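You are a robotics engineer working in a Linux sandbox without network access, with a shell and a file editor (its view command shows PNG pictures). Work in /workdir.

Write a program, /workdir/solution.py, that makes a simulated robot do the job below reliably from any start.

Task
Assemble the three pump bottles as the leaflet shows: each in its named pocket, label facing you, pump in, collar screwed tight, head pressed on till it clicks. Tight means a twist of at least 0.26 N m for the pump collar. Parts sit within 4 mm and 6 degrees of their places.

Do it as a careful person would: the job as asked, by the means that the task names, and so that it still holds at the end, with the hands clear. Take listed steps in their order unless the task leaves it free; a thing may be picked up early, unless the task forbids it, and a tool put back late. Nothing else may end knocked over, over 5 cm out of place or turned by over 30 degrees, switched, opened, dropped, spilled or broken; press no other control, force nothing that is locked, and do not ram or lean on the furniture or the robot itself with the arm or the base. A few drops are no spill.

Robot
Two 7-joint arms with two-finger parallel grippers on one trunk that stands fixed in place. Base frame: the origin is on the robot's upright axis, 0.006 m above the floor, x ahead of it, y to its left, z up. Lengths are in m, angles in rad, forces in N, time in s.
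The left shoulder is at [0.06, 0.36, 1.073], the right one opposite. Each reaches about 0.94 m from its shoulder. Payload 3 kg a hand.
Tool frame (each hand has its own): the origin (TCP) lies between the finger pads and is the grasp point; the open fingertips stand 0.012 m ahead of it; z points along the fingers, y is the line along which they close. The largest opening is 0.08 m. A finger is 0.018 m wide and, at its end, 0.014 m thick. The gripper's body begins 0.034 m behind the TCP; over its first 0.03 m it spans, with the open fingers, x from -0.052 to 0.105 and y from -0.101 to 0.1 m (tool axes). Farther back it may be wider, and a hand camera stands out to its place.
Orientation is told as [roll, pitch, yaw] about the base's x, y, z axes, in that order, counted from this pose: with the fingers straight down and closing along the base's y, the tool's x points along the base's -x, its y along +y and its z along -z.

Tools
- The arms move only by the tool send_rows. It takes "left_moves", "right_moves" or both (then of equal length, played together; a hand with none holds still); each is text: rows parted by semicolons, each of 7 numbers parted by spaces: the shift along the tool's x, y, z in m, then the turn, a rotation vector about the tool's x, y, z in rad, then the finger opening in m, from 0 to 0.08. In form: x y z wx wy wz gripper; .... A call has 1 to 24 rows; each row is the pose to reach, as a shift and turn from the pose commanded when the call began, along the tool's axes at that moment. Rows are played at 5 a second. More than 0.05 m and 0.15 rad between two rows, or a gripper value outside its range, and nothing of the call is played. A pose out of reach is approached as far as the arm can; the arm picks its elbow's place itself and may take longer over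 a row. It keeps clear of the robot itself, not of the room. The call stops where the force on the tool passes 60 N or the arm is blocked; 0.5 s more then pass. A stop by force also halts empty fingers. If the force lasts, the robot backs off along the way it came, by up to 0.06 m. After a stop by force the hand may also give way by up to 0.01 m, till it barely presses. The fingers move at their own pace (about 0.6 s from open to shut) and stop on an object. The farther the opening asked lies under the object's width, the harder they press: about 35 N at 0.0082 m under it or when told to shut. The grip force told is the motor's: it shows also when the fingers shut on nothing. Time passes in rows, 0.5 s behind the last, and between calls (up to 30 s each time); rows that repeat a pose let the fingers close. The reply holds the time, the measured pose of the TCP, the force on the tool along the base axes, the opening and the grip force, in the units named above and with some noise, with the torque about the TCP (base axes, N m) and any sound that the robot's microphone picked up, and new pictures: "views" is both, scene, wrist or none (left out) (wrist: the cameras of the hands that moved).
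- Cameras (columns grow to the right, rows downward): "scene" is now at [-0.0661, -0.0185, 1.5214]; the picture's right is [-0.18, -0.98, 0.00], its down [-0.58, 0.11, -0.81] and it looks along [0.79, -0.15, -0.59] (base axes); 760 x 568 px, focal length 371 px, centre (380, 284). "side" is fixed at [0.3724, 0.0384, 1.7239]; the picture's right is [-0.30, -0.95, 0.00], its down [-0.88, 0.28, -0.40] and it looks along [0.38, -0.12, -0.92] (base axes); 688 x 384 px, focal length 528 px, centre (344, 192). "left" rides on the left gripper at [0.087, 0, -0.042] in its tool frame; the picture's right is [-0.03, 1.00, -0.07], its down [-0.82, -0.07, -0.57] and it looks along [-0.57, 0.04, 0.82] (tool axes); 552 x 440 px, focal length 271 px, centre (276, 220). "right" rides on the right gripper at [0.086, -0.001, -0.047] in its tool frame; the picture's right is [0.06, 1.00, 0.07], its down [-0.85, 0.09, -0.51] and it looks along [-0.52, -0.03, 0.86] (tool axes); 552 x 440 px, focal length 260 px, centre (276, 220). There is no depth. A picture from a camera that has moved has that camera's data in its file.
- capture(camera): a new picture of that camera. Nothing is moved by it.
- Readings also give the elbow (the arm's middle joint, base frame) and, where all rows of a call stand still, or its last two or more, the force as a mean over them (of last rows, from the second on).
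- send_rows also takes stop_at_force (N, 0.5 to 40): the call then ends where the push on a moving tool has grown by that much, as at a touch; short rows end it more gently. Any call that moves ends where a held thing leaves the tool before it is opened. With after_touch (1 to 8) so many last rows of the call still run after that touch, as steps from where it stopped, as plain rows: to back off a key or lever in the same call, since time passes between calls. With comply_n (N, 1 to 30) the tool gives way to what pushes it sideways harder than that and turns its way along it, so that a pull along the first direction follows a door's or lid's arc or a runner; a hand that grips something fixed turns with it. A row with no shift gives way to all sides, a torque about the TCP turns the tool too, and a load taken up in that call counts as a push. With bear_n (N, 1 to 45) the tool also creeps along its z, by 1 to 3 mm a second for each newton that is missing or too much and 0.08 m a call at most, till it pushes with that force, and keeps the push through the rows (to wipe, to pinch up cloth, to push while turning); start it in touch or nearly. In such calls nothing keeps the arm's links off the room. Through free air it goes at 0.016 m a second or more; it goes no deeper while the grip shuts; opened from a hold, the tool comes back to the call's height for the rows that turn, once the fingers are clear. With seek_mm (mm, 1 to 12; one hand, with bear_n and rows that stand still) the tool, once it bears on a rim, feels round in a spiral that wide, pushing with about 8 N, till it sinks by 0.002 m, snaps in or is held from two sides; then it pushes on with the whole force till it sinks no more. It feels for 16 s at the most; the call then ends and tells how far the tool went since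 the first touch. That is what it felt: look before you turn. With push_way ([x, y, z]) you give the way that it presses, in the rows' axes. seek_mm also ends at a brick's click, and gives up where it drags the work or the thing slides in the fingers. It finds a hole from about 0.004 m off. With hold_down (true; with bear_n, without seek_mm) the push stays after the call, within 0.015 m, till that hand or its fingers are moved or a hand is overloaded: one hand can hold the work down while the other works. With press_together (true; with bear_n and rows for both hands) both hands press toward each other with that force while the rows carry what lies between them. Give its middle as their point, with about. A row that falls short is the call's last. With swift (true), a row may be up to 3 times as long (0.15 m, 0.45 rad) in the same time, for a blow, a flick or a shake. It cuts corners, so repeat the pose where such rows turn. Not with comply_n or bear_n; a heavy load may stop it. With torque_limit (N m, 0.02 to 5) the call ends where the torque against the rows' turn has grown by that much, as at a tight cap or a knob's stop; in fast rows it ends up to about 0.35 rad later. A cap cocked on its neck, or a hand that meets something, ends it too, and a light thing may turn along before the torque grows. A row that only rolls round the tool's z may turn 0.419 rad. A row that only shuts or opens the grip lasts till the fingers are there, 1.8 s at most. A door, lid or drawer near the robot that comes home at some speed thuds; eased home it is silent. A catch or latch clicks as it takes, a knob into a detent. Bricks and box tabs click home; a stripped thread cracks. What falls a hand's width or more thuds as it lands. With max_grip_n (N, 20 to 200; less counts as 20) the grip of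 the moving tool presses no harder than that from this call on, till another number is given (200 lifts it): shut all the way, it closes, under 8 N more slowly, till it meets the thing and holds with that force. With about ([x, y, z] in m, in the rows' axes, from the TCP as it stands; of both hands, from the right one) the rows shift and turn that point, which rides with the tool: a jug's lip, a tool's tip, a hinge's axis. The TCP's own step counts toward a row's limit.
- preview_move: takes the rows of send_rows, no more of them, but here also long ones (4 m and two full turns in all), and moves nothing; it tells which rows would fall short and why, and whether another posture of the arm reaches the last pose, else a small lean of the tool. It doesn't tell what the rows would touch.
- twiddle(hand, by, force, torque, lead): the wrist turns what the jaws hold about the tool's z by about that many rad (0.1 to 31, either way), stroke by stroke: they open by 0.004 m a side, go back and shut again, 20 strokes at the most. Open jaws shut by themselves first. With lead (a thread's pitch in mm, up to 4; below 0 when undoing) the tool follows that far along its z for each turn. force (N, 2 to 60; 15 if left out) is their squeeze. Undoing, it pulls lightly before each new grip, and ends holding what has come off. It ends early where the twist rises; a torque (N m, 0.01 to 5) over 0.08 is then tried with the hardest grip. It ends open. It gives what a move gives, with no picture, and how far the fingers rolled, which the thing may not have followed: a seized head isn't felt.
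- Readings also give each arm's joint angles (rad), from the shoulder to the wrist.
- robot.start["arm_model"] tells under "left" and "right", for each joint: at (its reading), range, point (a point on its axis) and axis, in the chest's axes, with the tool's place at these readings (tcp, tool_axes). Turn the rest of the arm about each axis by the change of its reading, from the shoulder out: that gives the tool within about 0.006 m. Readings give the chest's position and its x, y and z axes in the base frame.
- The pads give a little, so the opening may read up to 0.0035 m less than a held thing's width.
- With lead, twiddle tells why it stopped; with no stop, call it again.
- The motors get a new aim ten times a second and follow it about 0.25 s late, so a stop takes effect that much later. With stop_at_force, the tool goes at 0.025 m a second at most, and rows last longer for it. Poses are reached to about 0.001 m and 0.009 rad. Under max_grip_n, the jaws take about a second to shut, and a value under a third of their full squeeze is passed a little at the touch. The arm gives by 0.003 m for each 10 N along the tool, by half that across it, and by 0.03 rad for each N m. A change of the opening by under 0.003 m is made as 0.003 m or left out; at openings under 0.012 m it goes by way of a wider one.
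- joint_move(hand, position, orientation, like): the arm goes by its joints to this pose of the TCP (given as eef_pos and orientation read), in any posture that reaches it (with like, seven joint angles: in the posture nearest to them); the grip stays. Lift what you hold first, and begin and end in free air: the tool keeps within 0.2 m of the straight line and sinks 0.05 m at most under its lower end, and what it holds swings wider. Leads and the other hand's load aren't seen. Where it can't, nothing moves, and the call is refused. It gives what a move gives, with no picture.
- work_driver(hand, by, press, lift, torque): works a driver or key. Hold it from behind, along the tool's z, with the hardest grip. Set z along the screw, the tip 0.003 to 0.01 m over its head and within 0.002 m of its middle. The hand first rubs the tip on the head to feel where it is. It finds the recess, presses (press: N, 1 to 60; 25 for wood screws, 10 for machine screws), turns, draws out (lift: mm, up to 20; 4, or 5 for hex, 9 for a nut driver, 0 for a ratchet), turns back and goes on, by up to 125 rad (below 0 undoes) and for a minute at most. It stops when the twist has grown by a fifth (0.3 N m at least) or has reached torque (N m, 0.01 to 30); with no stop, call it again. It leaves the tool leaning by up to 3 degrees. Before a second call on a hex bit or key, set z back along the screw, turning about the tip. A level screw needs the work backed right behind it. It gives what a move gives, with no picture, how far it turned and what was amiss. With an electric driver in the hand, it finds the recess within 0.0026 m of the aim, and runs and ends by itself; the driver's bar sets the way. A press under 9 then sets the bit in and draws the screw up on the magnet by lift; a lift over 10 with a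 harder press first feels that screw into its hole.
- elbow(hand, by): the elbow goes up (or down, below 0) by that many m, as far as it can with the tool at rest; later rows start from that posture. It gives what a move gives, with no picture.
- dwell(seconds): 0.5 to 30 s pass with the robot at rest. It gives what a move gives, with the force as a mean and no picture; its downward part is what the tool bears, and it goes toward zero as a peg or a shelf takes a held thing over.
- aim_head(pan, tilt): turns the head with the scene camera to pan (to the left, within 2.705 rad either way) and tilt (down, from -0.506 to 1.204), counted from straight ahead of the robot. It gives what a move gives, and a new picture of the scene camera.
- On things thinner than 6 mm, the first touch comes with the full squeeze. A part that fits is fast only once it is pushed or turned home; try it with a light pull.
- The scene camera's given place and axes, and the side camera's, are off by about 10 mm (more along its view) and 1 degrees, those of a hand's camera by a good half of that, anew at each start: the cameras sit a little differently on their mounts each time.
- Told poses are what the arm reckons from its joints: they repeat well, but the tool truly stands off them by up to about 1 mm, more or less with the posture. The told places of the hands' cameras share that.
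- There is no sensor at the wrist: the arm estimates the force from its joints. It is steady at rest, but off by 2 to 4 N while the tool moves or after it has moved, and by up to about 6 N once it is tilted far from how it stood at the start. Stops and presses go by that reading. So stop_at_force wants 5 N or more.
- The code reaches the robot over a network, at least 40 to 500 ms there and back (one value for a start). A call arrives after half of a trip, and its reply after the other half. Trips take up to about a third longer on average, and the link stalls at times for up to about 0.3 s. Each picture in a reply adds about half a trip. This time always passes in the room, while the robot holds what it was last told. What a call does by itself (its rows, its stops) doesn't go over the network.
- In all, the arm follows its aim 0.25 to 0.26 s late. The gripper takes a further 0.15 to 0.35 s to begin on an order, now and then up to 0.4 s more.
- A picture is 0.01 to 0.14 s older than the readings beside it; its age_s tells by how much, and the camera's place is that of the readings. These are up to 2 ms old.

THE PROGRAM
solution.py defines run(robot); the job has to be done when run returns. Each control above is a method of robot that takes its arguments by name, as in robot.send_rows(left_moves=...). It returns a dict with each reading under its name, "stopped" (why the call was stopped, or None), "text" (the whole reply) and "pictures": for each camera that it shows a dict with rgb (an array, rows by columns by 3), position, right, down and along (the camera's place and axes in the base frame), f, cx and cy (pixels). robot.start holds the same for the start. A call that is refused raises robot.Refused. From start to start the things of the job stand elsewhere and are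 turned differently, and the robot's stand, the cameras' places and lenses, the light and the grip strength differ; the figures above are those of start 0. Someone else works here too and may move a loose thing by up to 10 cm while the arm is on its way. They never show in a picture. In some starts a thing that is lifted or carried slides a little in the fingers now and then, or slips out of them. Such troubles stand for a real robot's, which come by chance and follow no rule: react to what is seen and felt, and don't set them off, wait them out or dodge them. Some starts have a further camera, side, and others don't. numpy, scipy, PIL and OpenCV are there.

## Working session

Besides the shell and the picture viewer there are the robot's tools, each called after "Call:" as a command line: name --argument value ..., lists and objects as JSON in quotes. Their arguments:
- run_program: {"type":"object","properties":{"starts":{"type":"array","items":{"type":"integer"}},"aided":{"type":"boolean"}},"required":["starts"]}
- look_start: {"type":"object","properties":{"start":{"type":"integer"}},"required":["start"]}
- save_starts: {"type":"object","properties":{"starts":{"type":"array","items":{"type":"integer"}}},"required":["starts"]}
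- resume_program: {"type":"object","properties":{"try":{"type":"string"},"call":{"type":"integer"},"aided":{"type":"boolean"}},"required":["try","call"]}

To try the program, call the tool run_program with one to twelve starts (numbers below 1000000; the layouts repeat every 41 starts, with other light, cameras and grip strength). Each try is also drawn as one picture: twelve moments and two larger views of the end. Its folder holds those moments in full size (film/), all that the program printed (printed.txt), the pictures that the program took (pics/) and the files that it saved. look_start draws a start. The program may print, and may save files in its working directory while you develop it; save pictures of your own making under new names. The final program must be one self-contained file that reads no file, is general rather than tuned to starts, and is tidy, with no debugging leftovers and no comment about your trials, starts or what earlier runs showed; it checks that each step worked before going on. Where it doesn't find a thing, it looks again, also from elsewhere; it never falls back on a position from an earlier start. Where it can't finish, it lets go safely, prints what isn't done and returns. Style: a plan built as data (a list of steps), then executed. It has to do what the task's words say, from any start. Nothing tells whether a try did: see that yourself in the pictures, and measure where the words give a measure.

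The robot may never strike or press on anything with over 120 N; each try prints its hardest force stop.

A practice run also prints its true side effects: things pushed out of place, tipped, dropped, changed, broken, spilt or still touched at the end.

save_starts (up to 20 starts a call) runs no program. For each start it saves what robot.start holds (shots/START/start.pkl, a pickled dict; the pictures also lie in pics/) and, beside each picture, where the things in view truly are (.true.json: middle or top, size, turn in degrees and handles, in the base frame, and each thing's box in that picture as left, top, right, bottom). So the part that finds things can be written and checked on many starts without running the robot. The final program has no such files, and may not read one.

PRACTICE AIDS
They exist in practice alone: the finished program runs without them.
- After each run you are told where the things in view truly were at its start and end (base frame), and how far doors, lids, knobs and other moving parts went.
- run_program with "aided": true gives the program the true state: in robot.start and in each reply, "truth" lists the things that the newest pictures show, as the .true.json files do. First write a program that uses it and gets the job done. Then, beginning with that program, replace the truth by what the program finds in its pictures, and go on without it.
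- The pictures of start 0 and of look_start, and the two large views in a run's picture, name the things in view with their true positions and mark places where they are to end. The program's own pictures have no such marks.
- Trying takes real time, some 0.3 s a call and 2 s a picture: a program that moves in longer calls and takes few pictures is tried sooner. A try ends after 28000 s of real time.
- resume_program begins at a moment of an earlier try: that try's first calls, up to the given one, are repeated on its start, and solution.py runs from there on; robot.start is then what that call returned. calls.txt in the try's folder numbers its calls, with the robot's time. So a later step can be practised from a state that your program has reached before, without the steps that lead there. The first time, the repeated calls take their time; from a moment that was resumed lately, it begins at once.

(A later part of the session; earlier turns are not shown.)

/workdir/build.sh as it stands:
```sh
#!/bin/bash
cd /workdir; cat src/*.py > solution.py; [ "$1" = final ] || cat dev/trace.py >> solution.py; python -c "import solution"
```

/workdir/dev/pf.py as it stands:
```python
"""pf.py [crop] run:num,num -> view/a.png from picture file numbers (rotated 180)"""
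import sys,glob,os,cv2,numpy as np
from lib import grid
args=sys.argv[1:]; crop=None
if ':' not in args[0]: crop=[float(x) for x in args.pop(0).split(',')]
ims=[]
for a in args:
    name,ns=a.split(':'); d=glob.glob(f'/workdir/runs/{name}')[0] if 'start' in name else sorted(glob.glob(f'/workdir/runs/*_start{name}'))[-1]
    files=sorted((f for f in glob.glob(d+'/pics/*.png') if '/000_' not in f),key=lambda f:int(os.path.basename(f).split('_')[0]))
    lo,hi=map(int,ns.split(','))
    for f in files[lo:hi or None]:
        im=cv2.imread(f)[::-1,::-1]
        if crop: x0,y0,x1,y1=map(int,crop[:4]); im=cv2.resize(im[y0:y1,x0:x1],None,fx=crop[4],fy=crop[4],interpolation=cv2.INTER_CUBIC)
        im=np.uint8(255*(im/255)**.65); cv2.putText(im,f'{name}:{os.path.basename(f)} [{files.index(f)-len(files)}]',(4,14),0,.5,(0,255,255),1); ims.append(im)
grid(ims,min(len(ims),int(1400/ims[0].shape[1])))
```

Call:
run_program --starts '[334,335,336,337,338,339,340,341,342,343,344,345]'

```text
start 334: the program ran to its end; ended at 1200 s after 738 calls; force stops 3, the hardest at 66 N; side effects: none; picture: runs/071_start334/film.png
truly, at the start (base frame, m): stone bottle holder middle [0.763, 0.184, 0.765], turned 27.0 degrees; brown shampoo bottle middle [0.757, 0.542, 0.809], turned 29.0 degrees; pump with dip tube middle [0.742, 0.015, 0.829], turned -65.0 degrees; green conditioner bottle middle [0.665, 0.524, 0.809], turned 78.0 degrees; pump with dip tube middle [0.769, -0.053, 0.829], turned 30.0 degrees; blue body wash bottle middle [0.704, 0.615, 0.809], turned 154.0 degrees; pump with dip tube middle [0.796, -0.121, 0.829], turned 133.0 degrees; pump collar middle [0.677, 0.008, 0.761], turned -83.0 degrees; pump head middle [0.636, -0.009, 0.763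], turned 65.0 degrees; pump collar middle [0.72, -0.083, 0.761], turned -78.0 degrees; pump head middle [0.628, -0.104, 0.763], turned 159.0 degrees; pump collar middle [0.748, -0.131, 0.761], turned 106.0 degrees; pump head middle [0.69, -0.175, 0.763], turned -19.0 degrees; pump tray middle [0.71, -0.077, 0.806], turned -68.0 degrees
truly, at the end (base frame, m): stone bottle holder middle [0.593, 0.184, 0.765], turned -88.0 degrees; brown shampoo bottle middle [0.59, 0.265, 0.814], turned -88.0 degrees; pump with dip tube middle [0.589, 0.265, 0.835], turned -47.0 degrees; green conditioner bottle middle [0.594, 0.184, 0.814], turned -88.0 degrees; pump with dip tube middle [0.594, 0.183, 0.835], turned 52.0 degrees; blue body wash bottle middle [0.597, 0.101, 0.814], turned -88.0 degrees; pump with dip tube middle [0.597, 0.101, 0.835], turned 167.0 degrees; pump collar middle [0.597, 0.101, 0.867], turned 147.0 degrees; pump head middle [0.581, 0.183, 0.907], turned -89.0 degrees; pump collar middle [0.59, 0.265, 0.867], turned -162.0 degrees; pump head middle [0.584, 0.101, 0.907], turned -88.0 degrees; pump collar middle [0.594, 0.184, 0.867], turned -12.0 degrees; pump head middle [0.577, 0.264, 0.908], turned -88.0 degrees
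Trying to stand the right bottle in its pocket: the label does not face the front.
Trying to screw the left collar tight: the hand was stopped on the collar.
The three bottles are assembled.

start 335: the program ran to its end; ended at 977 s after 588 calls; force stops 0; side effects: none; picture: runs/071_start335/film.png
truly, at the start (base frame, m): stone bottle holder middle [0.817, 0.133, 0.75], turned 87.0 degrees; brown shampoo bottle middle [0.731, 0.455, 0.798], turned -34.0 degrees; pump with dip tube middle [0.832, -0.102, 0.821], turned 150.0 degrees; green conditioner bottle middle [0.641, 0.398, 0.798], turned -1.0 degrees; pump with dip tube middle [0.822, -0.181, 0.821], turned 145.0 degrees; blue body wash bottle middle [0.613, 0.543, 0.798], turned -111.0 degrees; pump with dip tube middle [0.812, -0.26, 0.821], turned 119.0 degrees; pump collar middle [0.745, -0.087, 0.746], turned 49.0 degrees; pump head middle [0.675, -0.084, 0.748], turned -177.0 degrees; pump collar middle [0.731, -0.15, 0.746], turned -78.0 degrees; pump head middle [0.665, -0.153, 0.748], turned 149.0 degrees; pump collar middle [0.734, -0.275, 0.746], turned 60.0 degrees; pump head middle [0.664, -0.231, 0.748], turned 13.0 degrees; pump tray middle [0.753, -0.172, 0.795], turned -97.0 degrees; bottle tray middle [0.683, 0.464, 0.739], turned -82.0 degrees
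truly, at the end (base frame, m): stone bottle holder middle [0.633, 0.156, 0.75], turned -83.0 degrees; brown shampoo bottle middle [0.623, 0.245, 0.804], turned -83.0 degrees; pump with dip tube middle [0.643, 0.067, 0.827], turned -178.0 degrees; green conditioner bottle middle [0.633, 0.156, 0.804], turned -84.0 degrees; pump with dip tube middle [0.623, 0.245, 0.827], turned -155.0 degrees; blue body wash bottle middle [0.644, 0.067, 0.804], turned -83.0 degrees; pump with dip tube middle [0.633, 0.156, 0.827], turned 139.0 degrees; pump collar middle [0.633, 0.156, 0.862], turned 32.0 degrees; pump head middle [0.62, 0.155, 0.906], turned -84.0 degrees; pump collar middle [0.623, 0.245, 0.862], turned -101.0 degrees; pump head middle [0.63, 0.065, 0.906], turned -84.0 degrees; pump collar middle [0.644, 0.067, 0.862], turned 5.0 degrees; pump head middle [0.61, 0.244, 0.906], turned -85.0 degrees
The three bottles are assembled.

start 336: the program ran to its end; ended at 808 s after 526 calls; force stops 1, the hardest at 60 N; side effects: none; picture: runs/071_start336/film.png
truly, at the start (base frame, m): stone bottle holder middle [0.779, 0.084, 0.76], turned 166.0 degrees; brown shampoo bottle middle [0.701, 0.414, 0.806], turned -15.0 degrees; pump with dip tube middle [0.781, -0.173, 0.828], turned -179.0 degrees; green conditioner bottle middle [0.637, 0.31, 0.806], turned 102.0 degrees; pump with dip tube middle [0.787, -0.25, 0.828], turned 41.0 degrees; blue body wash bottle middle [0.632, 0.48, 0.806], turned 131.0 degrees; pump with dip tube middle [0.793, -0.327, 0.828], turned 142.0 degrees; pump collar middle [0.712, -0.156, 0.755], turned 76.0 degrees; pump head middle [0.64, -0.178, 0.758], turned 83.0 degrees; pump collar middle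 [0.712, -0.243, 0.755], turned -117.0 degrees; pump head middle [0.633, -0.242, 0.758], turned 110.0 degrees; pump collar middle [0.73, -0.322, 0.755], turned -68.0 degrees; pump head middle [0.672, -0.323, 0.758], turned -145.0 degrees; pump tray middle [0.72, -0.255, 0.803], turned -85.0 degrees; bottle tray middle [0.675, 0.397, 0.75], turned -89.0 degrees
truly, at the end (base frame, m): stone bottle holder middle [0.614, 0.077, 0.76], turned -90.0 degrees; brown shampoo bottle middle [0.615, 0.163, 0.811], turned -91.0 degrees; pump with dip tube middle [0.614, 0.076, 0.834], turned -152.0 degrees; green conditioner bottle middle [0.614, 0.076, 0.811], turned -90.0 degrees; pump with dip tube middle [0.614, 0.163, 0.834], turned 72.0 degrees; blue body wash bottle middle [0.613, -0.01, 0.811], turned -90.0 degrees; pump with dip tube middle [0.613, -0.01, 0.834], turned 169.0 degrees; pump collar middle [0.613, -0.01, 0.867], turned 139.0 degrees; pump head middle [0.64, -0.178, 0.758], turned 83.0 degrees; pump collar middle [0.615, 0.163, 0.867], turned -98.0 degrees; pump head middle [0.633, -0.242, 0.758], turned 110.0 degrees; pump collar middle [0.614, 0.076, 0.867], turned -48.0 degrees; pump head middle [0.672, -0.323, 0.758], turned -145.0 degrees; bottle tray middle [0.675, 0.397, 0.75], turned -89.0 degrees
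Trying to put the left head on: the second head does not stay in its place.
Trying to put the left head on: the second head does not stay in its place.
Trying to put the left head on: the second head does not stay in its place.
Trying to put the left head on: the second head does not stay in its place.
Trying to put the left head on: the second head does not stay in its place.
Not done: put the left head on; press the left head home; point the left spout to the front; put the middle head on; press the middle head home; point the middle spout to the front; put the right head on; press the right head home; point the right spout to the front; check the finished set.

start 337: the program ran to its end; ended at 1003 s after 543 calls; force stops 0; side effects: none; picture: runs/071_start337/film.png
truly, at the start (base frame, m): stone bottle holder middle [0.792, -0.038, 0.765], turned 174.0 degrees; brown shampoo bottle middle [0.651, 0.277, 0.808], turned -156.0 degrees; pump with dip tube middle [0.789, -0.192, 0.827], turned 111.0 degrees; green conditioner bottle middle [0.718, 0.352, 0.808], turned -116.0 degrees; pump with dip tube middle [0.804, -0.26, 0.827], turned -158.0 degrees; blue body wash bottle middle [0.633, 0.438, 0.808], turned 62.0 degrees; pump with dip tube middle [0.82, -0.329, 0.827], turned 166.0 degrees; pump collar middle [0.723, -0.223, 0.761], turned -166.0 degrees; pump head middle [0.654, -0.217, 0.763], turned -100.0 degrees; pump collar middle [0.744, -0.284, 0.761], turned 44.0 degrees; pump head middle [0.664, -0.295, 0.763], turned 12.0 degrees; pump collar middle [0.747, -0.347, 0.761], turned -69.0 degrees; pump head middle [0.677, -0.361, 0.763], turned -29.0 degrees; bottle tray middle [0.686, 0.367, 0.757], turned -88.0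 degrees; pump tray middle [0.745, -0.274, 0.805], turned -77.0 degrees
truly, at the end (base frame, m): stone bottle holder middle [0.654, 0.033, 0.765], turned -96.0 degrees; brown shampoo bottle middle [0.663, 0.112, 0.812], turned -96.0 degrees; pump with dip tube middle [0.655, 0.034, 0.833], turned 102.0 degrees; green conditioner bottle middle [0.654, 0.034, 0.812], turned -96.0 degrees; pump with dip tube middle [0.663, 0.112, 0.833], turned -133.0 degrees; blue body wash bottle middle [0.647, -0.045, 0.812], turned -95.0 degrees; pump with dip tube middle [0.647, -0.045, 0.833], turned -160.0 degrees; pump collar middle [0.654, 0.034, 0.863], turned -162.0 degrees; pump head middle [0.651, 0.114, 0.902], turned -97.0 degrees; pump collar middle [0.647, -0.045, 0.863], turned 55.0 degrees; pump head middle [0.635, -0.044, 0.902], turned -94.0 degrees; pump collar middle [0.663, 0.112, 0.863], turned -52.0 degrees; pump head middle [0.643, 0.035, 0.902], turned -95.0 degrees; bottle tray middle [0.686, 0.367, 0.757], turned -88.0 degrees
The three bottles are assembled.

start 338: the program ran to its end; ended at 988 s after 542 calls; force stops 0; side effects: none; picture: runs/071_start338/film.png
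truly, at the start (base frame, m): stone bottle holder middle [0.665, 0.071, 0.76], turned -88.0 degrees; brown shampoo bottle middle [0.725, 0.337, 0.802], turned 135.0 degrees; pump with dip tube middle [0.81, -0.182, 0.821], turned 155.0 degrees; green conditioner bottle middle [0.67, 0.518, 0.802], turned -103.0 degrees; pump with dip tube middle [0.821, -0.25, 0.821], turned -150.0 degrees; blue body wash bottle middle [0.756, 0.435, 0.802], turned -44.0 degrees; pump with dip tube middle [0.833, -0.319, 0.821], turned 88.0 degrees; pump collar middle [0.733, -0.189, 0.756], turned 31.0 degrees; pump head middle [0.687, -0.2, 0.758], turned 142.0 degrees; pump collar middle [0.751, -0.242, 0.756], turned -25.0 degrees; pump head middle [0.701, -0.28, 0.758], turned -172.0 degrees; pump collar middle [0.765, -0.345, 0.756], turned 0.0 degrees; pump head middle [0.693, -0.338, 0.758], turned -63.0 degrees; pump tray middle [0.762, -0.26, 0.799], turned -80.0 degrees; bottle tray middle [0.738, 0.431, 0.751], turned -76.0 degrees
truly, at the end (base frame, m): stone bottle holder middle [0.663, 0.033, 0.76], turned -91.0 degrees; brown shampoo bottle middle [0.664, 0.111, 0.806], turned -91.0 degrees; pump with dip tube middle [0.663, 0.033, 0.827], turned 163.0 degrees; green conditioner bottle middle [0.664, 0.034, 0.806], turned -91.0 degrees; pump with dip tube middle [0.664, 0.112, 0.827], turned -119.0 degrees; blue body wash bottle middle [0.663, -0.045, 0.806], turned -91.0 degrees; pump with dip tube middle [0.663, -0.045, 0.827], turned 109.0 degrees; pump collar middle [0.664, 0.111, 0.857], turned 90.0 degrees; pump head middle [0.651, -0.045, 0.895], turned -91.0 degrees; pump collar middle [0.664, 0.034, 0.857], turned -20.0 degrees; pump head middle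 [0.652, 0.034, 0.895], turned -91.0 degrees; pump collar middle [0.663, -0.045, 0.857], turned -39.0 degrees; pump head middle [0.652, 0.112, 0.895], turned -91.0 degrees
The three bottles are assembled.

start 339: the program ran to its end; ended at 959 s after 600 calls; force stops 0; side effects: none; picture: runs/071_start339/film.png
truly, at the start (base frame, m): stone bottle holder middle [0.84, 0.136, 0.751], turned 175.0 degrees; brown shampoo bottle middle [0.718, 0.484, 0.799], turned 71.0 degrees; pump with dip tube middle [0.824, -0.097, 0.822], turned 47.0 degrees; green conditioner bottle middle [0.766, 0.338, 0.799], turned -101.0 degrees; pump with dip tube middle [0.819, -0.177, 0.822], turned -83.0 degrees; blue body wash bottle middle [0.852, 0.401, 0.799], turned 62.0 degrees; pump with dip tube middle [0.814, -0.256, 0.822], turned -4.0 degrees; pump collar middle [0.763, -0.091, 0.746], turned -55.0 degrees; pump head middle [0.669, -0.066, 0.749], turned -76.0 degrees; pump collar middle [0.752, -0.152, 0.746], turned -86.0 degrees; pump head middle [0.681, -0.154, 0.749], turned -86.0 degrees; pump collar middle [0.747, -0.275, 0.746], turned -52.0 degrees; pump head middle [0.675, -0.274, 0.749], turned 65.0 degrees; pump tray middle [0.75, -0.172, 0.796], turned -94.0 degrees
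truly, at the end (base frame, m): stone bottle holder middle [0.664, 0.125, 0.751], turned -94.0 degrees; brown shampoo bottle middle [0.669, 0.215, 0.805], turned -94.0 degrees; pump with dip tube middle [0.658, 0.036, 0.828], turned 71.0 degrees; green conditioner bottle middle [0.664, 0.125, 0.805], turned -95.0 degrees; pump with dip tube middle [0.669, 0.214, 0.828], turned -44.0 degrees; blue body wash bottle middle [0.658, 0.036, 0.805], turned -94.0 degrees; pump with dip tube middle [0.663, 0.125, 0.828], turned 27.0 degrees; pump collar middle [0.664, 0.125, 0.863], turned -88.0 degrees; pump head middle [0.645, 0.038, 0.907], turned -96.0 degrees; pump collar middle [0.658, 0.036, 0.863], turned -138.0 degrees; pump head middle [0.656, 0.215, 0.907], turned -94.0 degrees; pump collar middle [0.669, 0.215, 0.863], turned -136.0 degrees; pump head middle [0.65, 0.126, 0.907], turned -94.0 degrees
The three bottles are assembled.

start 340: the program ran to its end; ended at 1237 s after 711 calls; force stops 0; side effects: none; picture: runs/071_start340/film.png
truly, at the start (base frame, m): stone bottle holder middle [0.727, 0.028, 0.767], turned 158.0 degrees; brown shampoo bottle middle [0.751, 0.363, 0.813], turned -38.0 degrees; pump with dip tube middle [0.771, -0.159, 0.834], turned 161.0 degrees; green conditioner bottle middle [0.657, 0.418, 0.813], turned 140.0 degrees; pump with dip tube middle [0.762, -0.235, 0.834], turned -33.0 degrees; blue body wash bottle middle [0.662, 0.303, 0.813], turned 41.0 degrees; pump with dip tube middle [0.752, -0.312, 0.834], turned -47.0 degrees; pump collar middle [0.705, -0.139, 0.762], turned -70.0 degrees; pump head middle [0.607, -0.149, 0.765], turned -44.0 degrees; pump collar middle [0.704, -0.225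, 0.762], turned 139.0 degrees; pump head middle [0.607, -0.227, 0.765], turned 144.0 degrees; pump collar middle [0.678, -0.287, 0.762], turned 27.0 degrees; pump head middle [0.596, -0.309, 0.765], turned 64.0 degrees; bottle tray middle [0.711, 0.347, 0.756], turned -93.0 degrees; pump tray middle [0.696, -0.227, 0.81], turned -97.0 degrees
truly, at the end (base frame, m): stone bottle holder middle [0.575, 0.079, 0.767], turned -90.0 degrees; brown shampoo bottle middle [0.574, 0.165, 0.818], turned -90.0 degrees; pump with dip tube middle [0.575, -0.008, 0.84], turned -175.0 degrees; green conditioner bottle middle [0.574, 0.079, 0.818], turned -90.0 degrees; pump with dip tube middle [0.574, 0.165, 0.84], turned 13.0 degrees; blue body wash bottle middle [0.575, -0.007, 0.818], turned -90.0 degrees; pump with dip tube middle [0.574, 0.079, 0.84], turned -5.0 degrees; pump collar middle [0.575, -0.007, 0.874], turned 179.0 degrees; pump head middle [0.561, 0.165, 0.916], turned -89.0 degrees; pump collar middle [0.574, 0.079, 0.874], turned 48.0 degrees; pump head middle [0.562, -0.007, 0.916], turned -90.0 degrees; pump collar middle [0.574, 0.165, 0.874], turned -91.0 degrees; pump head middle [0.561, 0.078, 0.916], turned -89.0 degrees
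The three bottles are assembled.

start 341: the program ran to its end; ended at 923 s after 627 calls; force stops 0; side effects: none; picture: runs/071_start341/film.png
truly, at the start (base frame, m): stone bottle holder middle [0.792, 0.095, 0.752], turned -58.0 degrees; brown shampoo bottle middle [0.729, 0.331, 0.798], turned -98.0 degrees; pump with dip tube middle [0.726, -0.154, 0.819], turned 40.0 degrees; green conditioner bottle middle [0.734, 0.504, 0.798], turned -87.0 degrees; pump with dip tube middle [0.718, -0.229, 0.819], turned 39.0 degrees; blue body wash bottle middle [0.794, 0.446, 0.798], turned -74.0 degrees; pump with dip tube middle [0.71, -0.305, 0.819], turned 20.0 degrees; pump collar middle [0.674, -0.141, 0.748], turned -78.0 degrees; pump head middle [0.594, -0.167, 0.75], turned 81.0 degrees; pump collar middle [0.665, -0.222, 0.748], turned 57.0 degrees; pump head middle [0.567, -0.223, 0.75], turned -107.0 degrees; pump collar middle [0.65, -0.288, 0.748], turned 75.0 degrees; pump head middle [0.566, -0.303, 0.75], turned -91.0 degrees; pump tray middle [0.652, -0.222, 0.795], turned -96.0 degrees; bottle tray middle [0.755, 0.431, 0.742], turned -88.0 degrees
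truly, at the end (base frame, m): stone bottle holder middle [0.614, 0.101, 0.752], turned -93.0 degrees; brown shampoo bottle middle [0.62, 0.186, 0.803], turned -94.0 degrees; pump with dip tube middle [0.613, 0.102, 0.825], turned 72.0 degrees; green conditioner bottle middle [0.614, 0.102, 0.803], turned -94.0 degrees; pump with dip tube middle [0.62, 0.187, 0.825], turned 100.0 degrees; blue body wash bottle middle [0.61, 0.016, 0.803], turned -94.0 degrees; pump with dip tube middle [0.609, 0.016, 0.825], turned 37.0 degrees; pump collar middle [0.61, 0.016, 0.858], turned -166.0 degrees; pump head middle [0.596, 0.016, 0.9], turned -92.0 degrees; pump collar middle [0.614, 0.102, 0.858], turned -13.0 degrees; pump head middle [0.6, 0.103, 0.9], turned -94.0 degrees; pump collar middle [0.62, 0.186, 0.858], turned -10.0 degrees; pump head middle [0.607, 0.188, 0.9], turned -95.0 degrees
The three bottles are assembled.

start 342: the program ran to its end; ended at 809 s after 481 calls; force stops 0; side effects: none; picture: runs/071_start342/film.png
truly, at the start (base frame, m): stone bottle holder middle [0.782, 0.123, 0.764], turned 152.0 degrees; brown shampoo bottle middle [0.768, 0.413, 0.808], turned -58.0 degrees; pump with dip tube middle [0.702, -0.159, 0.829], turned -135.0 degrees; green conditioner bottle middle [0.763, 0.515, 0.808], turned -128.0 degrees; pump with dip tube middle [0.695, -0.233, 0.829], turned 97.0 degrees; blue body wash bottle middle [0.671, 0.439, 0.808], turned -174.0 degrees; pump with dip tube middle [0.688, -0.307, 0.829], turned 168.0 degrees; pump collar middle [0.648, -0.149, 0.76], turned -128.0 degrees; pump head middle [0.571, -0.136, 0.762], turned -76.0 degrees; pump collar middle [0.607, -0.231, 0.76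], turned 102.0 degrees; pump head middle [0.553, -0.201, 0.762], turned -131.0 degrees; pump collar middle [0.635, -0.281, 0.76], turned 122.0 degrees; pump head middle [0.546, -0.283, 0.762], turned 43.0 degrees; pump tray middle [0.631, -0.227, 0.806], turned -95.0 degrees; bottle tray middle [0.751, 0.452, 0.754], turned -131.0 degrees
truly, at the end (base frame, m): stone bottle holder middle [0.61, 0.096, 0.764], turned -93.0 degrees; brown shampoo bottle middle [0.614, 0.179, 0.814], turned -91.0 degrees; pump with dip tube middle [0.605, 0.012, 0.835], turned -116.0 degrees; green conditioner bottle middle [0.609, 0.096, 0.814], turned -93.0 degrees; pump with dip tube middle [0.614, 0.179, 0.835], turned 131.0 degrees; blue body wash bottle middle [0.605, 0.013, 0.814], turned -93.0 degrees; pump with dip tube middle [0.609, 0.096, 0.835], turned -160.0 degrees; pump collar middle [0.609, 0.096, 0.867], turned -72.0 degrees; pump head middle [0.597, 0.097, 0.908], turned -96.0 degrees; pump collar middle [0.614, 0.179, 0.867], turned -110.0 degrees; pump head middle [0.601, 0.179, 0.909], turned -89.0 degrees; pump collar middle [0.605, 0.013, 0.867], turned -106.0 degrees; pump head middle [0.593, 0.013, 0.908], turned -94.0 degrees; pump tray middle [0.631, -0.227, 0.806], turned -95.0 degrees
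Trying to check the finished set: a spout had to be turned.
The three bottles are assembled.

start 343: the program ran to its end; ended at 1032 s after 709 calls; force stops 0; side effects: none; picture: runs/071_start343/film.png
truly, at the start (base frame, m): stone bottle holder middle [0.777, -0.041, 0.767], turned -174.0 degrees; brown shampoo bottle middle [0.758, 0.227, 0.811], turned 116.0 degrees; pump with dip tube middle [0.752, -0.181, 0.83], turned -140.0 degrees; green conditioner bottle middle [0.816, 0.362, 0.811], turned 59.0 degrees; pump with dip tube middle [0.765, -0.252, 0.83], turned -116.0 degrees; blue body wash bottle middle [0.711, 0.42, 0.811], turned 151.0 degrees; pump with dip tube middle [0.777, -0.322, 0.83], turned -65.0 degrees; pump collar middle [0.688, -0.173, 0.763], turned 6.0 degrees; pump head middle [0.641, -0.18, 0.765], turned -134.0 degrees; pump collar middle [0.711, -0.259, 0.763], turned 46.0 degrees; pump head middle [0.627, -0.25, 0.765], turned -111.0 degrees; pump collar middle [0.702, -0.313, 0.763], turned -46.0 degrees; pump head middle [0.627, -0.332, 0.765], turned -169.0 degrees; pump tray middle [0.703, -0.262, 0.807], turned -80.0 degrees; bottle tray middle [0.765, 0.338, 0.759], turned -75.0 degrees
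truly, at the end (base frame, m): stone bottle holder middle [0.625, 0.034, 0.767], turned -99.0 degrees; brown shampoo bottle middle [0.636, 0.112, 0.815], turned -99.0 degrees; pump with dip tube middle [0.612, -0.046, 0.836], turned -119.0 degrees; green conditioner bottle middle [0.624, 0.033, 0.815], turned -99.0 degrees; pump with dip tube middle [0.636, 0.113, 0.836], turned -105.0 degrees; blue body wash bottle middle [0.612, -0.047, 0.815], turned -99.0 degrees; pump with dip tube middle [0.624, 0.033, 0.836], turned -37.0 degrees; pump collar middle [0.612, -0.047, 0.867], turned -69.0 degrees; pump head middle [0.612, 0.035, 0.907], turned -100.0 degrees; pump collar middle [0.624, 0.033, 0.867], turned -32.0 degrees; pump head middle [0.624, 0.115, 0.907], turned -100.0 degrees; pump collar middle [0.636, 0.112, 0.867], turned -153.0 degrees; pump head middle [0.6, -0.044, 0.907], turned -99.0 degrees
Trying to stand the right bottle in its pocket: the label does not face the front.
Trying to screw the left collar tight: the holder turns along.
The three bottles are assembled.

start 344: the program ran to its end; ended at 983 s after 602 calls; force stops 0; side effects: none; picture: runs/071_start344/film.png
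truly, at the start (base frame, m): stone bottle holder middle [0.804, 0.108, 0.757], turned -138.0 degrees; brown shampoo bottle middle [0.801, 0.445, 0.802], turned -150.0 degrees; pump with dip tube middle [0.816, -0.152, 0.823], turned 116.0 degrees; green conditioner bottle middle [0.681, 0.462, 0.802], turned 175.0 degrees; pump with dip tube middle [0.796, -0.224, 0.823], turned 42.0 degrees; blue body wash bottle middle [0.738, 0.346, 0.802], turned 50.0 degrees; pump with dip tube middle [0.777, -0.296, 0.823], turned -23.0 degrees; pump collar middle [0.739, -0.124, 0.752], turned -67.0 degrees; pump head middle [0.658, -0.128, 0.755], turned -14.0 degrees; pump collar middle [0.717, -0.224, 0.752], turned -153.0 degrees; pump head middle [0.68, -0.187, 0.755], turned -9.0 degrees; pump collar middle [0.712, -0.279, 0.752], turned -143.0 degrees; pump head middle [0.653, -0.284, 0.755], turned 79.0 degrees; pump tray middle [0.734, -0.207, 0.799], turned -105.0 degrees
truly, at the end (base frame, m): stone bottle holder middle [0.633, 0.111, 0.757], turned -90.0 degrees; brown shampoo bottle middle [0.634, 0.195, 0.807], turned -91.0 degrees; pump with dip tube middle [0.632, 0.028, 0.829], turned 128.0 degrees; green conditioner bottle middle [0.633, 0.111, 0.807], turned -91.0 degrees; pump with dip tube middle [0.634, 0.195, 0.829], turned 100.0 degrees; blue body wash bottle middle [0.633, 0.028, 0.807], turned -91.0 degrees; pump with dip tube middle [0.633, 0.112, 0.829], turned 13.0 degrees; pump collar middle [0.634, 0.195, 0.861], turned -97.0 degrees; pump head middle [0.621, 0.112, 0.903], turned -91.0 degrees; pump collar middle [0.633, 0.111, 0.861], turned -146.0 degrees; pump head middle [0.621, 0.195, 0.903], turned -92.0 degrees; pump collar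 middle [0.633, 0.028, 0.861], turned -171.0 degrees; pump head middle [0.619, 0.028, 0.902], turned -90.0 degrees
The three bottles are assembled.

start 345: the program ran to its end; ended at 1081 s after 684 calls; force stops 0; side effects: none; picture: runs/071_start345/film.png
truly, at the start (base frame, m): stone bottle holder middle [0.791, 0.058, 0.751], turned 19.0 degrees; brown shampoo bottle middle [0.69, 0.295, 0.793], turned 68.0 degrees; pump with dip tube middle [0.706, -0.123, 0.813], turned 105.0 degrees; green conditioner bottle middle [0.715, 0.458, 0.793], turned 116.0 degrees; pump with dip tube middle [0.705, -0.194, 0.813], turned -172.0 degrees; blue body wash bottle middle [0.817, 0.368, 0.793], turned -155.0 degrees; pump with dip tube middle [0.704, -0.264, 0.813], turned 18.0 degrees; pump collar middle [0.639, -0.13, 0.747], turned 11.0 degrees; pump head middle [0.576, -0.103, 0.749], turned 90.0 degrees; pump collar middle [0.621, -0.181, 0.747], turned -45.0 degrees; pump head middle [0.569, -0.189, 0.749], turned -150.0 degrees; pump collar middle [0.65, -0.255, 0.747], turned 164.0 degrees; pump head middle [0.57, -0.249, 0.749], turned 122.0 degrees; pump tray middle [0.644, -0.193, 0.79], turned -91.0 degrees; bottle tray middle [0.763, 0.363, 0.742], turned -94.0 degrees
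truly, at the end (base frame, m): stone bottle holder middle [0.618, 0.091, 0.751], turned -94.0 degrees; brown shampoo bottle middle [0.624, 0.17, 0.798], turned -94.0 degrees; pump with dip tube middle [0.618, 0.091, 0.818], turned 124.0 degrees; green conditioner bottle middle [0.619, 0.092, 0.798], turned -94.0 degrees; pump with dip tube middle [0.624, 0.17, 0.818], turned -136.0 degrees; blue body wash bottle middle [0.613, 0.012, 0.798], turned -94.0 degrees; pump with dip tube middle [0.613, 0.012, 0.818], turned 48.0 degrees; pump collar middle [0.619, 0.092, 0.849], turned -96.0 degrees; pump head middle [0.601, 0.013, 0.888], turned -94.0 degrees; pump collar middle [0.624, 0.17, 0.849], turned 178.0 degrees; pump head middle [0.612, 0.17, 0.888], turned -95.0 degrees; pump collar middle [0.613, 0.012, 0.849], turned 33.0 degrees; pump head middle [0.607, 0.092, 0.888], turned -93.0 degrees
The three bottles are assembled.
```

```bash
cd /workdir/dev && python pf.py 60,60,492,400,0.8 071_start336:-21,-13; ls; cat replay.py 2>/dev/null | head -40
```

```text
a1.py
at.py
b1.py
b2.py
b3.py
base.py
c1.py
c2.py
c3.py
c4.py
c5.py
c6.py
c7.py
collect.py
dry.py
dryb.py
e1.py
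e22.py
e23.py
e24.py
e25.py
e26.py
e27.py
e28.py
e29.py
e30.py
e31.py
ed.py
el.py
el2.py
exlib.py
fac.py
fb.py
final_061.py
final_070.py
fs.py
fs2.py
gap.py
h1.py
h2.py
h3.py
hh.py
hm.py
hs.py
hv.py
hy.py
ih.py
ihev.py
ihset.py
lib.py
lint.py
maps.py
mk.py
mont.py
mover.py
mv.py
p1.py
p2.py
p3.py
pf.py
pgev.py
pgset.py
pic.py
pk.py
q1.py
q10.py
q11.py
q12.py
q13.py
q2.py
q2x.py
q3.py
q4.py
q5.py
q6.py
q7.py
q8.py
q9.py
rp.py
rq.py
sc.py
st.py
stats.py
stats2.py
sv.py
t1.py
t2.py
t3.py
t4.py
t5.py
t6.py
te.py
tf.py
tn.py
tp.py
tp2.py
trace.py
ts.py
tt.py
tv.py
v1.py
v2.py
v3.py
v4.py
v5.py
v6.py
v7.py
v8.py
v9.py
wall.py
x1.py
x_off.py
x_turn.py
y1.py
y2.py
y3.py
y4.py
```

View /workdir/view/a.png

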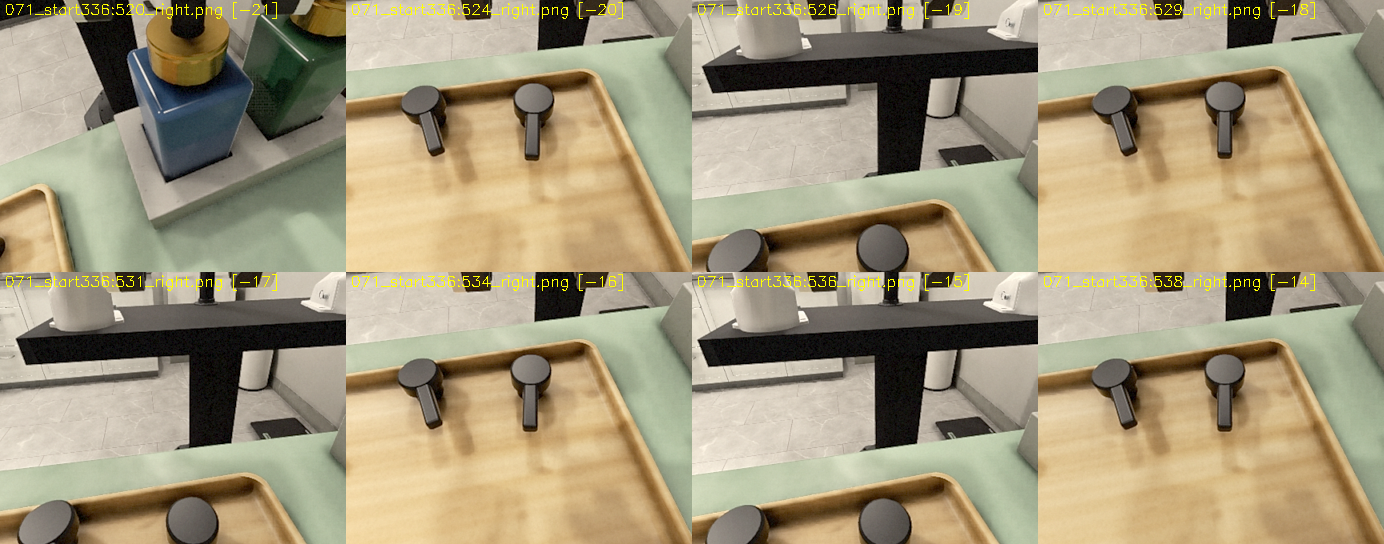

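```bash
cd /workdir && ./build.sh && echo "_TO=15" >> solution.py && cat dev/rp.py; cat dev/hy.py | head -60; cat src/30_vision.py
```

```text
"""replay a run offline with the run's own solution.py; snapshots at each picture"""
import sys,pickle,glob,types,copy,os,io,numpy as np,cv2
from lib import overlay,grid,load
class End(BaseException): pass
class Fake:
    class Refused(Exception): pass
    def __init__(s,d,upto): 
        s.d=d; s.start,s.log=pickle.load(open(d+'/log.pkl','rb')); s.i=0; s.n=0; s.upto=upto; s.files=iter(sorted((f for f in glob.glob(d+'/pics/*.png') if '/000_' not in f),key=lambda f:int(os.path.basename(f).split('_')[0])))
    def __getattr__(s,name):
        if name.startswith('__'): raise AttributeError(name)
        def call(**k):
            if s.hook: s.hook(s.n)
            if s.n>=s.upto or s.i>=len(s.log): raise End()
            nm,r=s.log[s.i]; s.i+=1
            assert nm==name,(s.n,nm,name)
            if isinstance(r,str): raise s.Refused(r)
            s.n+=1
            for c,p in r['pictures'].items(): p['file']=next(s.files); p['rgb']=cv2.imread(p['file'])[...,::-1].copy()
            return r
        return call
def folder(n): return glob.glob(f'/workdir/runs/{n}')[0] if 'start' in n else sorted(glob.glob(f'/workdir/runs/*_start{n}'))[-1]
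def snaps(name):
    """{call number: (things, view data)} as the program believed just after using that picture"""
    d=folder(name); fn=d+'/snaps.pkl'
    if os.path.exists(fn): return d,pickle.load(open(fn,'rb'))
    S=types.ModuleType('R'); sys.modules['R']=S; S._REPLAY=1
    exec(compile(open(d+'/solution.py').read(),d+'/solution.py','exec'),S.__dict__); S._T.f=io.StringIO(); S._print=lambda *a,**k:0
    R=Fake(d,1e9); out={}; last={}
    init=S.View.__init__
    def vi(v,arm,p): init(v,arm,p); last[R.n]=(arm,p,arm.width)
    S.View.__init__=vi
    def hook(n):
        if n in last and n not in out:
            arm,p,w=last[n]; B=S._T.job.bench
            out[n]=dict(things=[(t.name,t.pose.copy(),t.scale,t.rests_on and t.rests_on.name,t.lost) for t in B.things],table=B.table,side=arm.side,pic={a:b for a,b in p.items() if a!='rgb'},width=w,told=arm.told_mount,err=arm.mount_error,balance=arm.balance,held=arm.held and arm.held.name,truth=S._T.truth,tool=arm.pose,room=B.room,backdrop=B.backdrop)
    R.hook=hook
    try: S.run(R)
    except End: pass
    except Exception as e: print('replay ended:',repr(e))
    hook(R.n); pickle.dump(out,open(fn,'wb')); return d,out
def scene(S,d,n,s):
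    from lib import FakeArm
    a=FakeArm(S,s['side'],s['told']); a.mount_error=s['err']; a.balance=s['balance']; a.width=s['width']; a.pose=s['tool']
    rgb=cv2.imread(s['pic']['file'])[...,::-1].copy(); v=S.View(a,{**s['pic'],'rgb':rgb}); v.rgb=rgb
    B=S.Bench(); sh={'holder':S.HOLDER,'pump':S.PUMP,'collar':S.COLLAR,'head':S.HEAD,'tray':S.PUMP_TRAY}
    B.things=[S.Thing(nm,sh.get(nm.split()[-1]) or S.BOTTLES[nm.split()[0]],p.copy(),k,lost=l) for nm,p,k,r,l in s['things']]
    for t,x in zip(B.things,s['things']): t.rests_on=x[3] and B.named(x[3])
    if B.things: B.holder=B.things[0]; B.scale=B.holder.scale
    B.tray=next((t for t in B.things if t.kind=='tray'),None); B.table=s['table']; B.room=s['room']; B.backdrop=s['backdrop']; a.held=s['held'] and B.named(s['held'])
    return B,v
if __name__=='__main__':
    S=load(); ims=[]
    for arg in sys.argv[1:]:
        name,ns=arg.split(':'); d,sn=snaps(name)
        for n in map(int,ns.split(',')):
            B,v=scene(S,d,n,sn[n]); im=v.rgb[...,::-1].copy()
            for t in B.things:
                if not t.lost: im[v.cells(v.project(v.edges(t,B.things)['point']))]=(255,0,255)
            cv2.putText(im,f'{name}:{n}',(4,430),0,.5,(0,255,255),1); ims.append(im)
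    grid(ims,min(3,len(ims)))
import sys,glob,pickle,numpy as np,re
for d in sorted(glob.glob(f'/workdir/runs/{sys.argv[1]}_start*/log.pkl')):
    st,log=pickle.load(open(d,'rb')); log=[x for x in log if not isinstance(x[1],str)]
    tr=open(d.replace('log.pkl','trace.txt')).read().split('\n'); o=[]
    for i,l in enumerate(tr):
        if 'PIC' in l and 'press_head' in l:
            n=int(l.split()[0]); r=log[n-1][1]; T=r.get('truth'); a=next((x for x in tr[i+1:i+4] if 'axis' in x),None)
            if not T or not a: continue
            est=float(re.search(r'\] (\S+) err',a).group(1)); p=np.array(log[n-2][1][l.split()[2]+'_eef_pos'])
            near=lambda k:min((t for t in T if t['name'].endswith(k)),key=lambda t:np.linalg.norm(t['centre']-p))
            h,b,H=near('head'),near('bottle'),near('holder')
            o.append('est %5.1f true %3d (b %2d)'%(est,h['yaw']-H['yaw'],b['yaw']-H['yaw']))
    if o: print(d.split('/')[3],' | '.join(o))


# ---------------------------------------------------------------- pictures

TABLE_GREEN = np.float32([108, 126, 100])


def ramp(values, none, full):
    return np.clip((values - none) / (full - none), 0, 1)


def tints(colours):
    """How much redder and how much bluer than green the colours are, and how light."""
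    red, green, blue = np.moveaxis(np.log((np.maximum(colours, 0) + 8) / 108), -1, 0)
    return red - green, blue - green, np.maximum(np.maximum(red, green), blue)


def paints_of(colours):
    """How much the colours look like each of the paints; a difference of 1 is a clear one."""
    red, blue, light = tints(colours)
    lit, brown = ramp(light, -1.0, -0.25), ramp(red + 0.25 * blue, 0.25, 0.5)
    likeness = {"plain": 0 * lit, "black": -light / 0.7, "brown": brown,
                "pale": lit * ramp(red, -0.15, -0.03) * ramp(np.hypot(red, blue), 0.55, 0.25),
                "wood": lit * ramp(red, 0.0, 0.12) * ramp(red - blue, 0.25, 0.5),
                "brass": (1 - brown) * ramp(red, -0.15, 0.0) * ramp(blue, -0.35, -1.0),
                "green": ramp(red, -0.2, -0.42) * ramp(blue, 0.0, -0.15),
                "blue": ramp(red, 0.05, -0.2) * ramp(blue, 0.0, 0.3)}
    return np.stack([likeness[paint] for paint in PAINTS], axis=-1)


def table_colour(image):
    """The colour of the table, which is the greenest large thing in an overview."""
    red, _, light = tints(image)
    lit = light > np.percentile(light, 30)
    return np.median(image[lit & (red < np.percentile(red[lit], 20))], axis=0)


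def edge_directions(image):
    """At each pixel, the direction across the edge as a doubled angle; its length tells how clear it is."""
    across, down = (cv2.Sobel(np.sqrt(image + 10), -1, *order) for order in ((1, 0), (0, 1)))
    cosine, sine, energy = (cv2.GaussianBlur(product.sum(axis=2), (0, 0), 0.8)
                            for product in (across ** 2 - down ** 2, 2 * across * down, across ** 2 + down ** 2))
    return (cosine + 1j * sine) / (energy + np.percentile(energy, 40) + 1e-3)


class View:
    """A picture of a hand camera, and where it was taken."""

    def __init__(self, arm, picture):
        self.arm = arm
        self.tool = camera_pose(picture) @ inverse(arm.told_mount)
        self.focal, self.middle = picture["f"], np.array([picture["cx"], picture["cy"]]) - 0.5
        self.image = cv2.GaussianBlur(np.float32(picture["rgb"]), (0, 0), 0.7)
        if arm.balance is None:
            arm.balance = TABLE_GREEN / table_colour(self.image)
        self.image *= arm.balance
        self.clear = np.pad(np.ones(self.image.shape[:2], np.uint8)[3:-3, 3:-3], 3)
        for prism in fingers_at(round(arm.width, 3)):
            pixels = self.project(carry(self.tool, prism.centre + 1.12 * (prism.edges["point"] - prism.centre)))
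            cv2.fillConvexPoly(self.clear, cv2.convexHull(np.int32(pixels)), 0)
        self.paints = np.where(self.clear[..., None], paints_of(self.image), np.nan).astype(np.float32)
        self.directions = edge_directions(self.image)

    @property
    def camera(self):
        return self.tool @ self.arm.mount

    @property
    def eye(self):
        return self.camera[:3, 3]

    def project(self, points):
        local = carry(inverse(self.camera), points)
        return self.focal * local[..., :2] / np.maximum(local[..., 2:], 1e-3) + self.middle

    def cells(self, pixels):
        """Row and column of pixels; those outside the picture fall on its masked border."""
        return tuple(np.clip(pixels[..., 1 - axis] + 0.5, 0, size - 1).astype(int)
                     for axis, size in enumerate(self.clear.shape))

    def colours(self, points):
        return self.image[self.cells(self.project(points))]

    def sees(self, points, things):
        seen, eye = self.clear[self.cells(self.project(points))] > 0, self.eye
        for thing in things:
            if seen.any():
                seen[seen] = ~thing.hides(eye, points[seen])
        return seen

    def edges(self, thing, things):
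        """The part of a thing's outline that is in view."""
        edges = thing.outline(self.eye)
        return edges[self.sees(edges["point"], [other for other in things if other.name != thing.name])]

    def across(self, points, directions):
        """Pixels of points on edges, and the picture's directions across the edges."""
        pixels = self.project(points)
        return pixels, unit(self.project(points + 1e-4 * directions) - pixels)[..., ::-1] * (1, -1)

    def nearest_steps(self, pixels, normals, spread):
        """How far along each normal the likeliest step of colour lies, and how clear it is."""
        offsets = np.arange(-np.ceil(2.5 * spread) - 1.5, np.ceil(2.5 * spread) + 1.6, 0.5)
        profiles = cv2.remap(self.image, np.float32(pixels[:, None] + offsets[:, None] * normals[:, None]), None,
                             cv2.INTER_CUBIC, borderMode=cv2.BORDER_REPLICATE)
        slopes = norm(profiles[:, 2:] - profiles[:, :-2]) / np.sqrt(4 * profiles.mean(axis=(1, 2)) + 40)[:, None]
        before, peak, after = slopes[:, :-2], slopes[:, 1:-1], slopes[:, 2:]
        places = offsets[2:-2] + 0.25 * (after - before) / np.maximum(2 * peak - before - after, 1e-6)
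        merit = np.where((peak >= before) & (peak > after), peak * np.exp(-0.5 * (offsets[2:-2] / spread) ** 2), 0)
        best = np.arange(len(pixels)), merit.argmax(axis=1)
        return np.where(merit[best] > 0, places[best], 0), merit[best] ** 2 / (merit[best] ** 2 + 1)

    def contrasts(self, edges, shifts=np.zeros(3), narrow=1.0):
        """For shifted edges, how much more of their paint lies just inside them than just outside."""
        outward = narrow * edges["margin"][:, None] * unit(np.cross(edges["direction"], self.eye - edges["point"]))
        inner, outer = (self.paints[(*self.cells(self.project(edges["point"] + side * outward + shifts[..., None, :])),
                                     edges["paint"])] for side in SIDES)
        return np.clip(np.nan_to_num(inner - outer), -1, 1)


def fit(moving, views, things, slack, shared=(0, 0), mounts=(0, 0), spreads=(4, 3, 2, 1.5, 1, 1), guides=None):
    """Move things till their outlines lie on the pictures' edges, or on those of their guides.

    The columns of slack are the shifts and turns by which each may be off; shared tells the same for
    their common height and scale, and mounts for the cameras' shift and turn on the hands.
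    """
    arms = list(dict.fromkeys(view.arm for view in views))
    slacks = linalg.block_diag(*shared, *[slack] * len(moving), *np.tile(np.repeat(mounts, 3), len(arms)))
    gone = np.linalg.pinv(slacks) @ np.concatenate([np.zeros(2 + 6 * len(moving)), *(arm.mount_error for arm in arms)])
    outlines, first_cameras = {}, {view: view.camera for view in views}
    for count, spread in enumerate(spreads):
        matrix, pull = np.eye(len(slacks)), -gone
        for thing, view in guides or itertools.product(moving, views):
            if count % 3 == 0:
                edges = view.edges(thing, things)
                outlines[thing, view] = thing.to_own(edges["point"]), edges["direction"]
            own_points, directions = outlines[thing, view]
            if len(own_points) < 6:
                continue
            points, camera = thing.to_base(own_points), view.camera
            pixels, normals = view.across(points, directions)
            if guides:
                aims = carry(camera @ inverse(first_cameras[view]), guides[thing, view].to_base(own_points))
                misses, weights = dot(view.project(aims) - pixels, normals), 1
            else:
                misses, weights = view.nearest_steps(pixels, normals, spread)
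            local, levers = carry(inverse(camera), points), points - thing.at
            seen_rate = np.column_stack([view.focal * normals, dot(view.middle - pixels, normals)]) / local[:, 2:]
            rate = seen_rate @ camera[:3, :3].T
            first, mount = 2 + 6 * moving.index(thing), 2 + 6 * (len(moving) + arms.index(view.arm))
            columns = np.r_[0:2, first:first + 6, mount:mount + 6]
            rates = np.column_stack([rate[:, 2], dot(rate, levers), rate, np.cross(levers, rate),
                                     -seen_rate, -np.cross(local, seen_rate)]) @ slacks[np.ix_(columns, columns)]
            weights = weights / (0.25 * spread ** 2 + misses ** 2)
            matrix[np.ix_(columns, columns)] += (rates.T * weights) @ rates
            pull[columns] += (rates.T * weights) @ misses
        step = np.linalg.solve(matrix, pull)
        gone, change = gone + step, slacks @ step
        twists = change[2:].reshape(-1, 6)
        for thing, twist in zip(moving, twists):
            thing.pose = pose(thing.at + twist[:3] + change[0] * Z, twist[3:]) @ shifted(thing.pose, -thing.at)
            thing.scale *= 1 + change[1]
        for arm, twist in zip(arms, twists[len(moving):]):
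            arm.mount_error = arm.mount_error + twist


def agreement(thing, views, things, by_paint=0.25):
    """How well the pictures show a thing at its pose, from 0 to 1, by its edges and by its paints."""
    matches, contrasts = [], []
    for view in views:
        edges = view.edges(thing, things)
        pixels, normals = view.across(edges["point"], edges["direction"])
        matches.extend((view.directions[view.cells(pixels)] * (normals @ (1, -1j)) ** 2).real)
        contrasts.extend(view.contrasts(edges[edges["paint"] > 0], narrow=0.6))
    match, contrast = (max(sum(values), 0) / (len(values) + 5) for values in (matches, contrasts))
    return match ** (1 - by_paint) * contrast ** by_paint


def fitted(thing, frame, views, things, slack):
    """The sighting of a thing that begins with a guess at its pose."""
    seen = replace(thing, pose=frame)
    fit([seen], views, things, slack, spreads=(6, 5, 4, 3, 3, 2, 1.5, 1, 1))
    seen.agreement = agreement(seen, views, things)
    return seen


def best_first(sightings):
    return sorted(sightings, key=lambda seen: -seen.agreement)


def search(thing, views, things, stances, reach, slack, tries=3):
    """Sightings of a thing within a horizontal reach of some poses, the best first."""
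    count = int(np.ceil(reach / thing.shape.grain))
    steps = thing.shape.grain * np.arange(-count, count + 1)
    shifts = steps[:, None, None] * X + steps[:, None] * Y
    strips = np.array_split(np.arange(len(steps)), int(np.ceil(reach / 0.08)))
    scores = np.zeros((len(stances), len(steps), len(steps)))
    for (index, stance), view, rows, columns in itertools.product(enumerate(stances), views, strips, strips):
        tile = np.ix_(rows, columns)
        middle = shifts[tile].mean(axis=(0, 1))
        edges = replace(thing, pose=shifted(stance, middle)).outline(view.eye)
        edges = edges[edges["paint"] > 0]
        edges = edges[np.linspace(0, len(edges) - 1, 40).astype(int)]
        scores[index][tile] += view.contrasts(edges, shifts[tile] - middle).mean(axis=-1)
    best = scores.max(axis=0)
    peaks = np.argwhere((best == ndimage.maximum_filter(best, 5)) & (best > 0.25 * best.max()))
    sightings = []
    for peak in sorted(peaks, key=lambda peak: -best[tuple(peak)])[:tries]:
        around = norm(shifts - shifts[tuple(peak)]) < 2 * thing.shape.grain
        nearby = scores[:, around]
        guesses = [shifted(stances[index], shifts[around][nearby[index].argmax()])
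                   for index in np.argsort(-nearby.max(axis=1))[:6]]
        sightings.append(best_first(fitted(thing, guess, views, things, slack) for guess in guesses)[0])
    return best_first(sightings)
```

Call:
run_program --starts '[336]' --aided true

```text
start 336: the program ran to its end; ended at 723 s after 484 calls; force stops 0; side effects: none; picture: runs/072_start336/film.png
truly, at the start (base frame, m): stone bottle holder middle [0.779, 0.084, 0.76], turned 166.0 degrees; brown shampoo bottle middle [0.701, 0.414, 0.806], turned -15.0 degrees; pump with dip tube middle [0.781, -0.173, 0.828], turned -179.0 degrees; green conditioner bottle middle [0.637, 0.31, 0.806], turned 102.0 degrees; pump with dip tube middle [0.787, -0.25, 0.828], turned 41.0 degrees; blue body wash bottle middle [0.632, 0.48, 0.806], turned 131.0 degrees; pump with dip tube middle [0.793, -0.327, 0.828], turned 142.0 degrees; pump collar middle [0.712, -0.156, 0.755], turned 76.0 degrees; pump head middle [0.64, -0.178, 0.758], turned 83.0 degrees; pump collar middle [0.712, -0.243, 0.755], turned -117.0 degrees; pump head middle [0.633, -0.242, 0.758], turned 110.0 degrees; pump collar middle [0.73, -0.322, 0.755], turned -68.0 degrees; pump head middle [0.672, -0.323, 0.758], turned -145.0 degrees; pump tray middle [0.72, -0.255, 0.803], turned -85.0 degrees; bottle tray middle [0.675, 0.397, 0.75], turned -89.0 degrees
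truly, at the end (base frame, m): stone bottle holder middle [0.614, 0.075, 0.76], turned -90.0 degrees; brown shampoo bottle middle [0.613, 0.161, 0.811], turned -90.0 degrees; pump with dip tube middle [0.613, -0.013, 0.834], turned -154.0 degrees; green conditioner bottle middle [0.613, 0.075, 0.811], turned -90.0 degrees; pump with dip tube middle [0.612, 0.16, 0.834], turned 85.0 degrees; blue body wash bottle middle [0.613, -0.013, 0.811], turned -90.0 degrees; pump with dip tube middle [0.613, 0.075, 0.834], turned 179.0 degrees; pump collar middle [0.613, -0.013, 0.867], turned 135.0 degrees; pump head middle [0.599, 0.16, 0.91], turned -90.0 degrees; pump collar middle [0.613, 0.161, 0.867], turned -103.0 degrees; pump head middle [0.633, -0.242, 0.758], turned 110.0 degrees; pump collar middle [0.613, 0.075, 0.867], turned -57.0 degrees; pump head middle [0.672, -0.323, 0.758], turned -145.0 degrees; bottle tray middle [0.675, 0.397, 0.75], turned -89.0 degrees
The three bottles are assembled.
clock 722.7 calls 484 cpu 71
```

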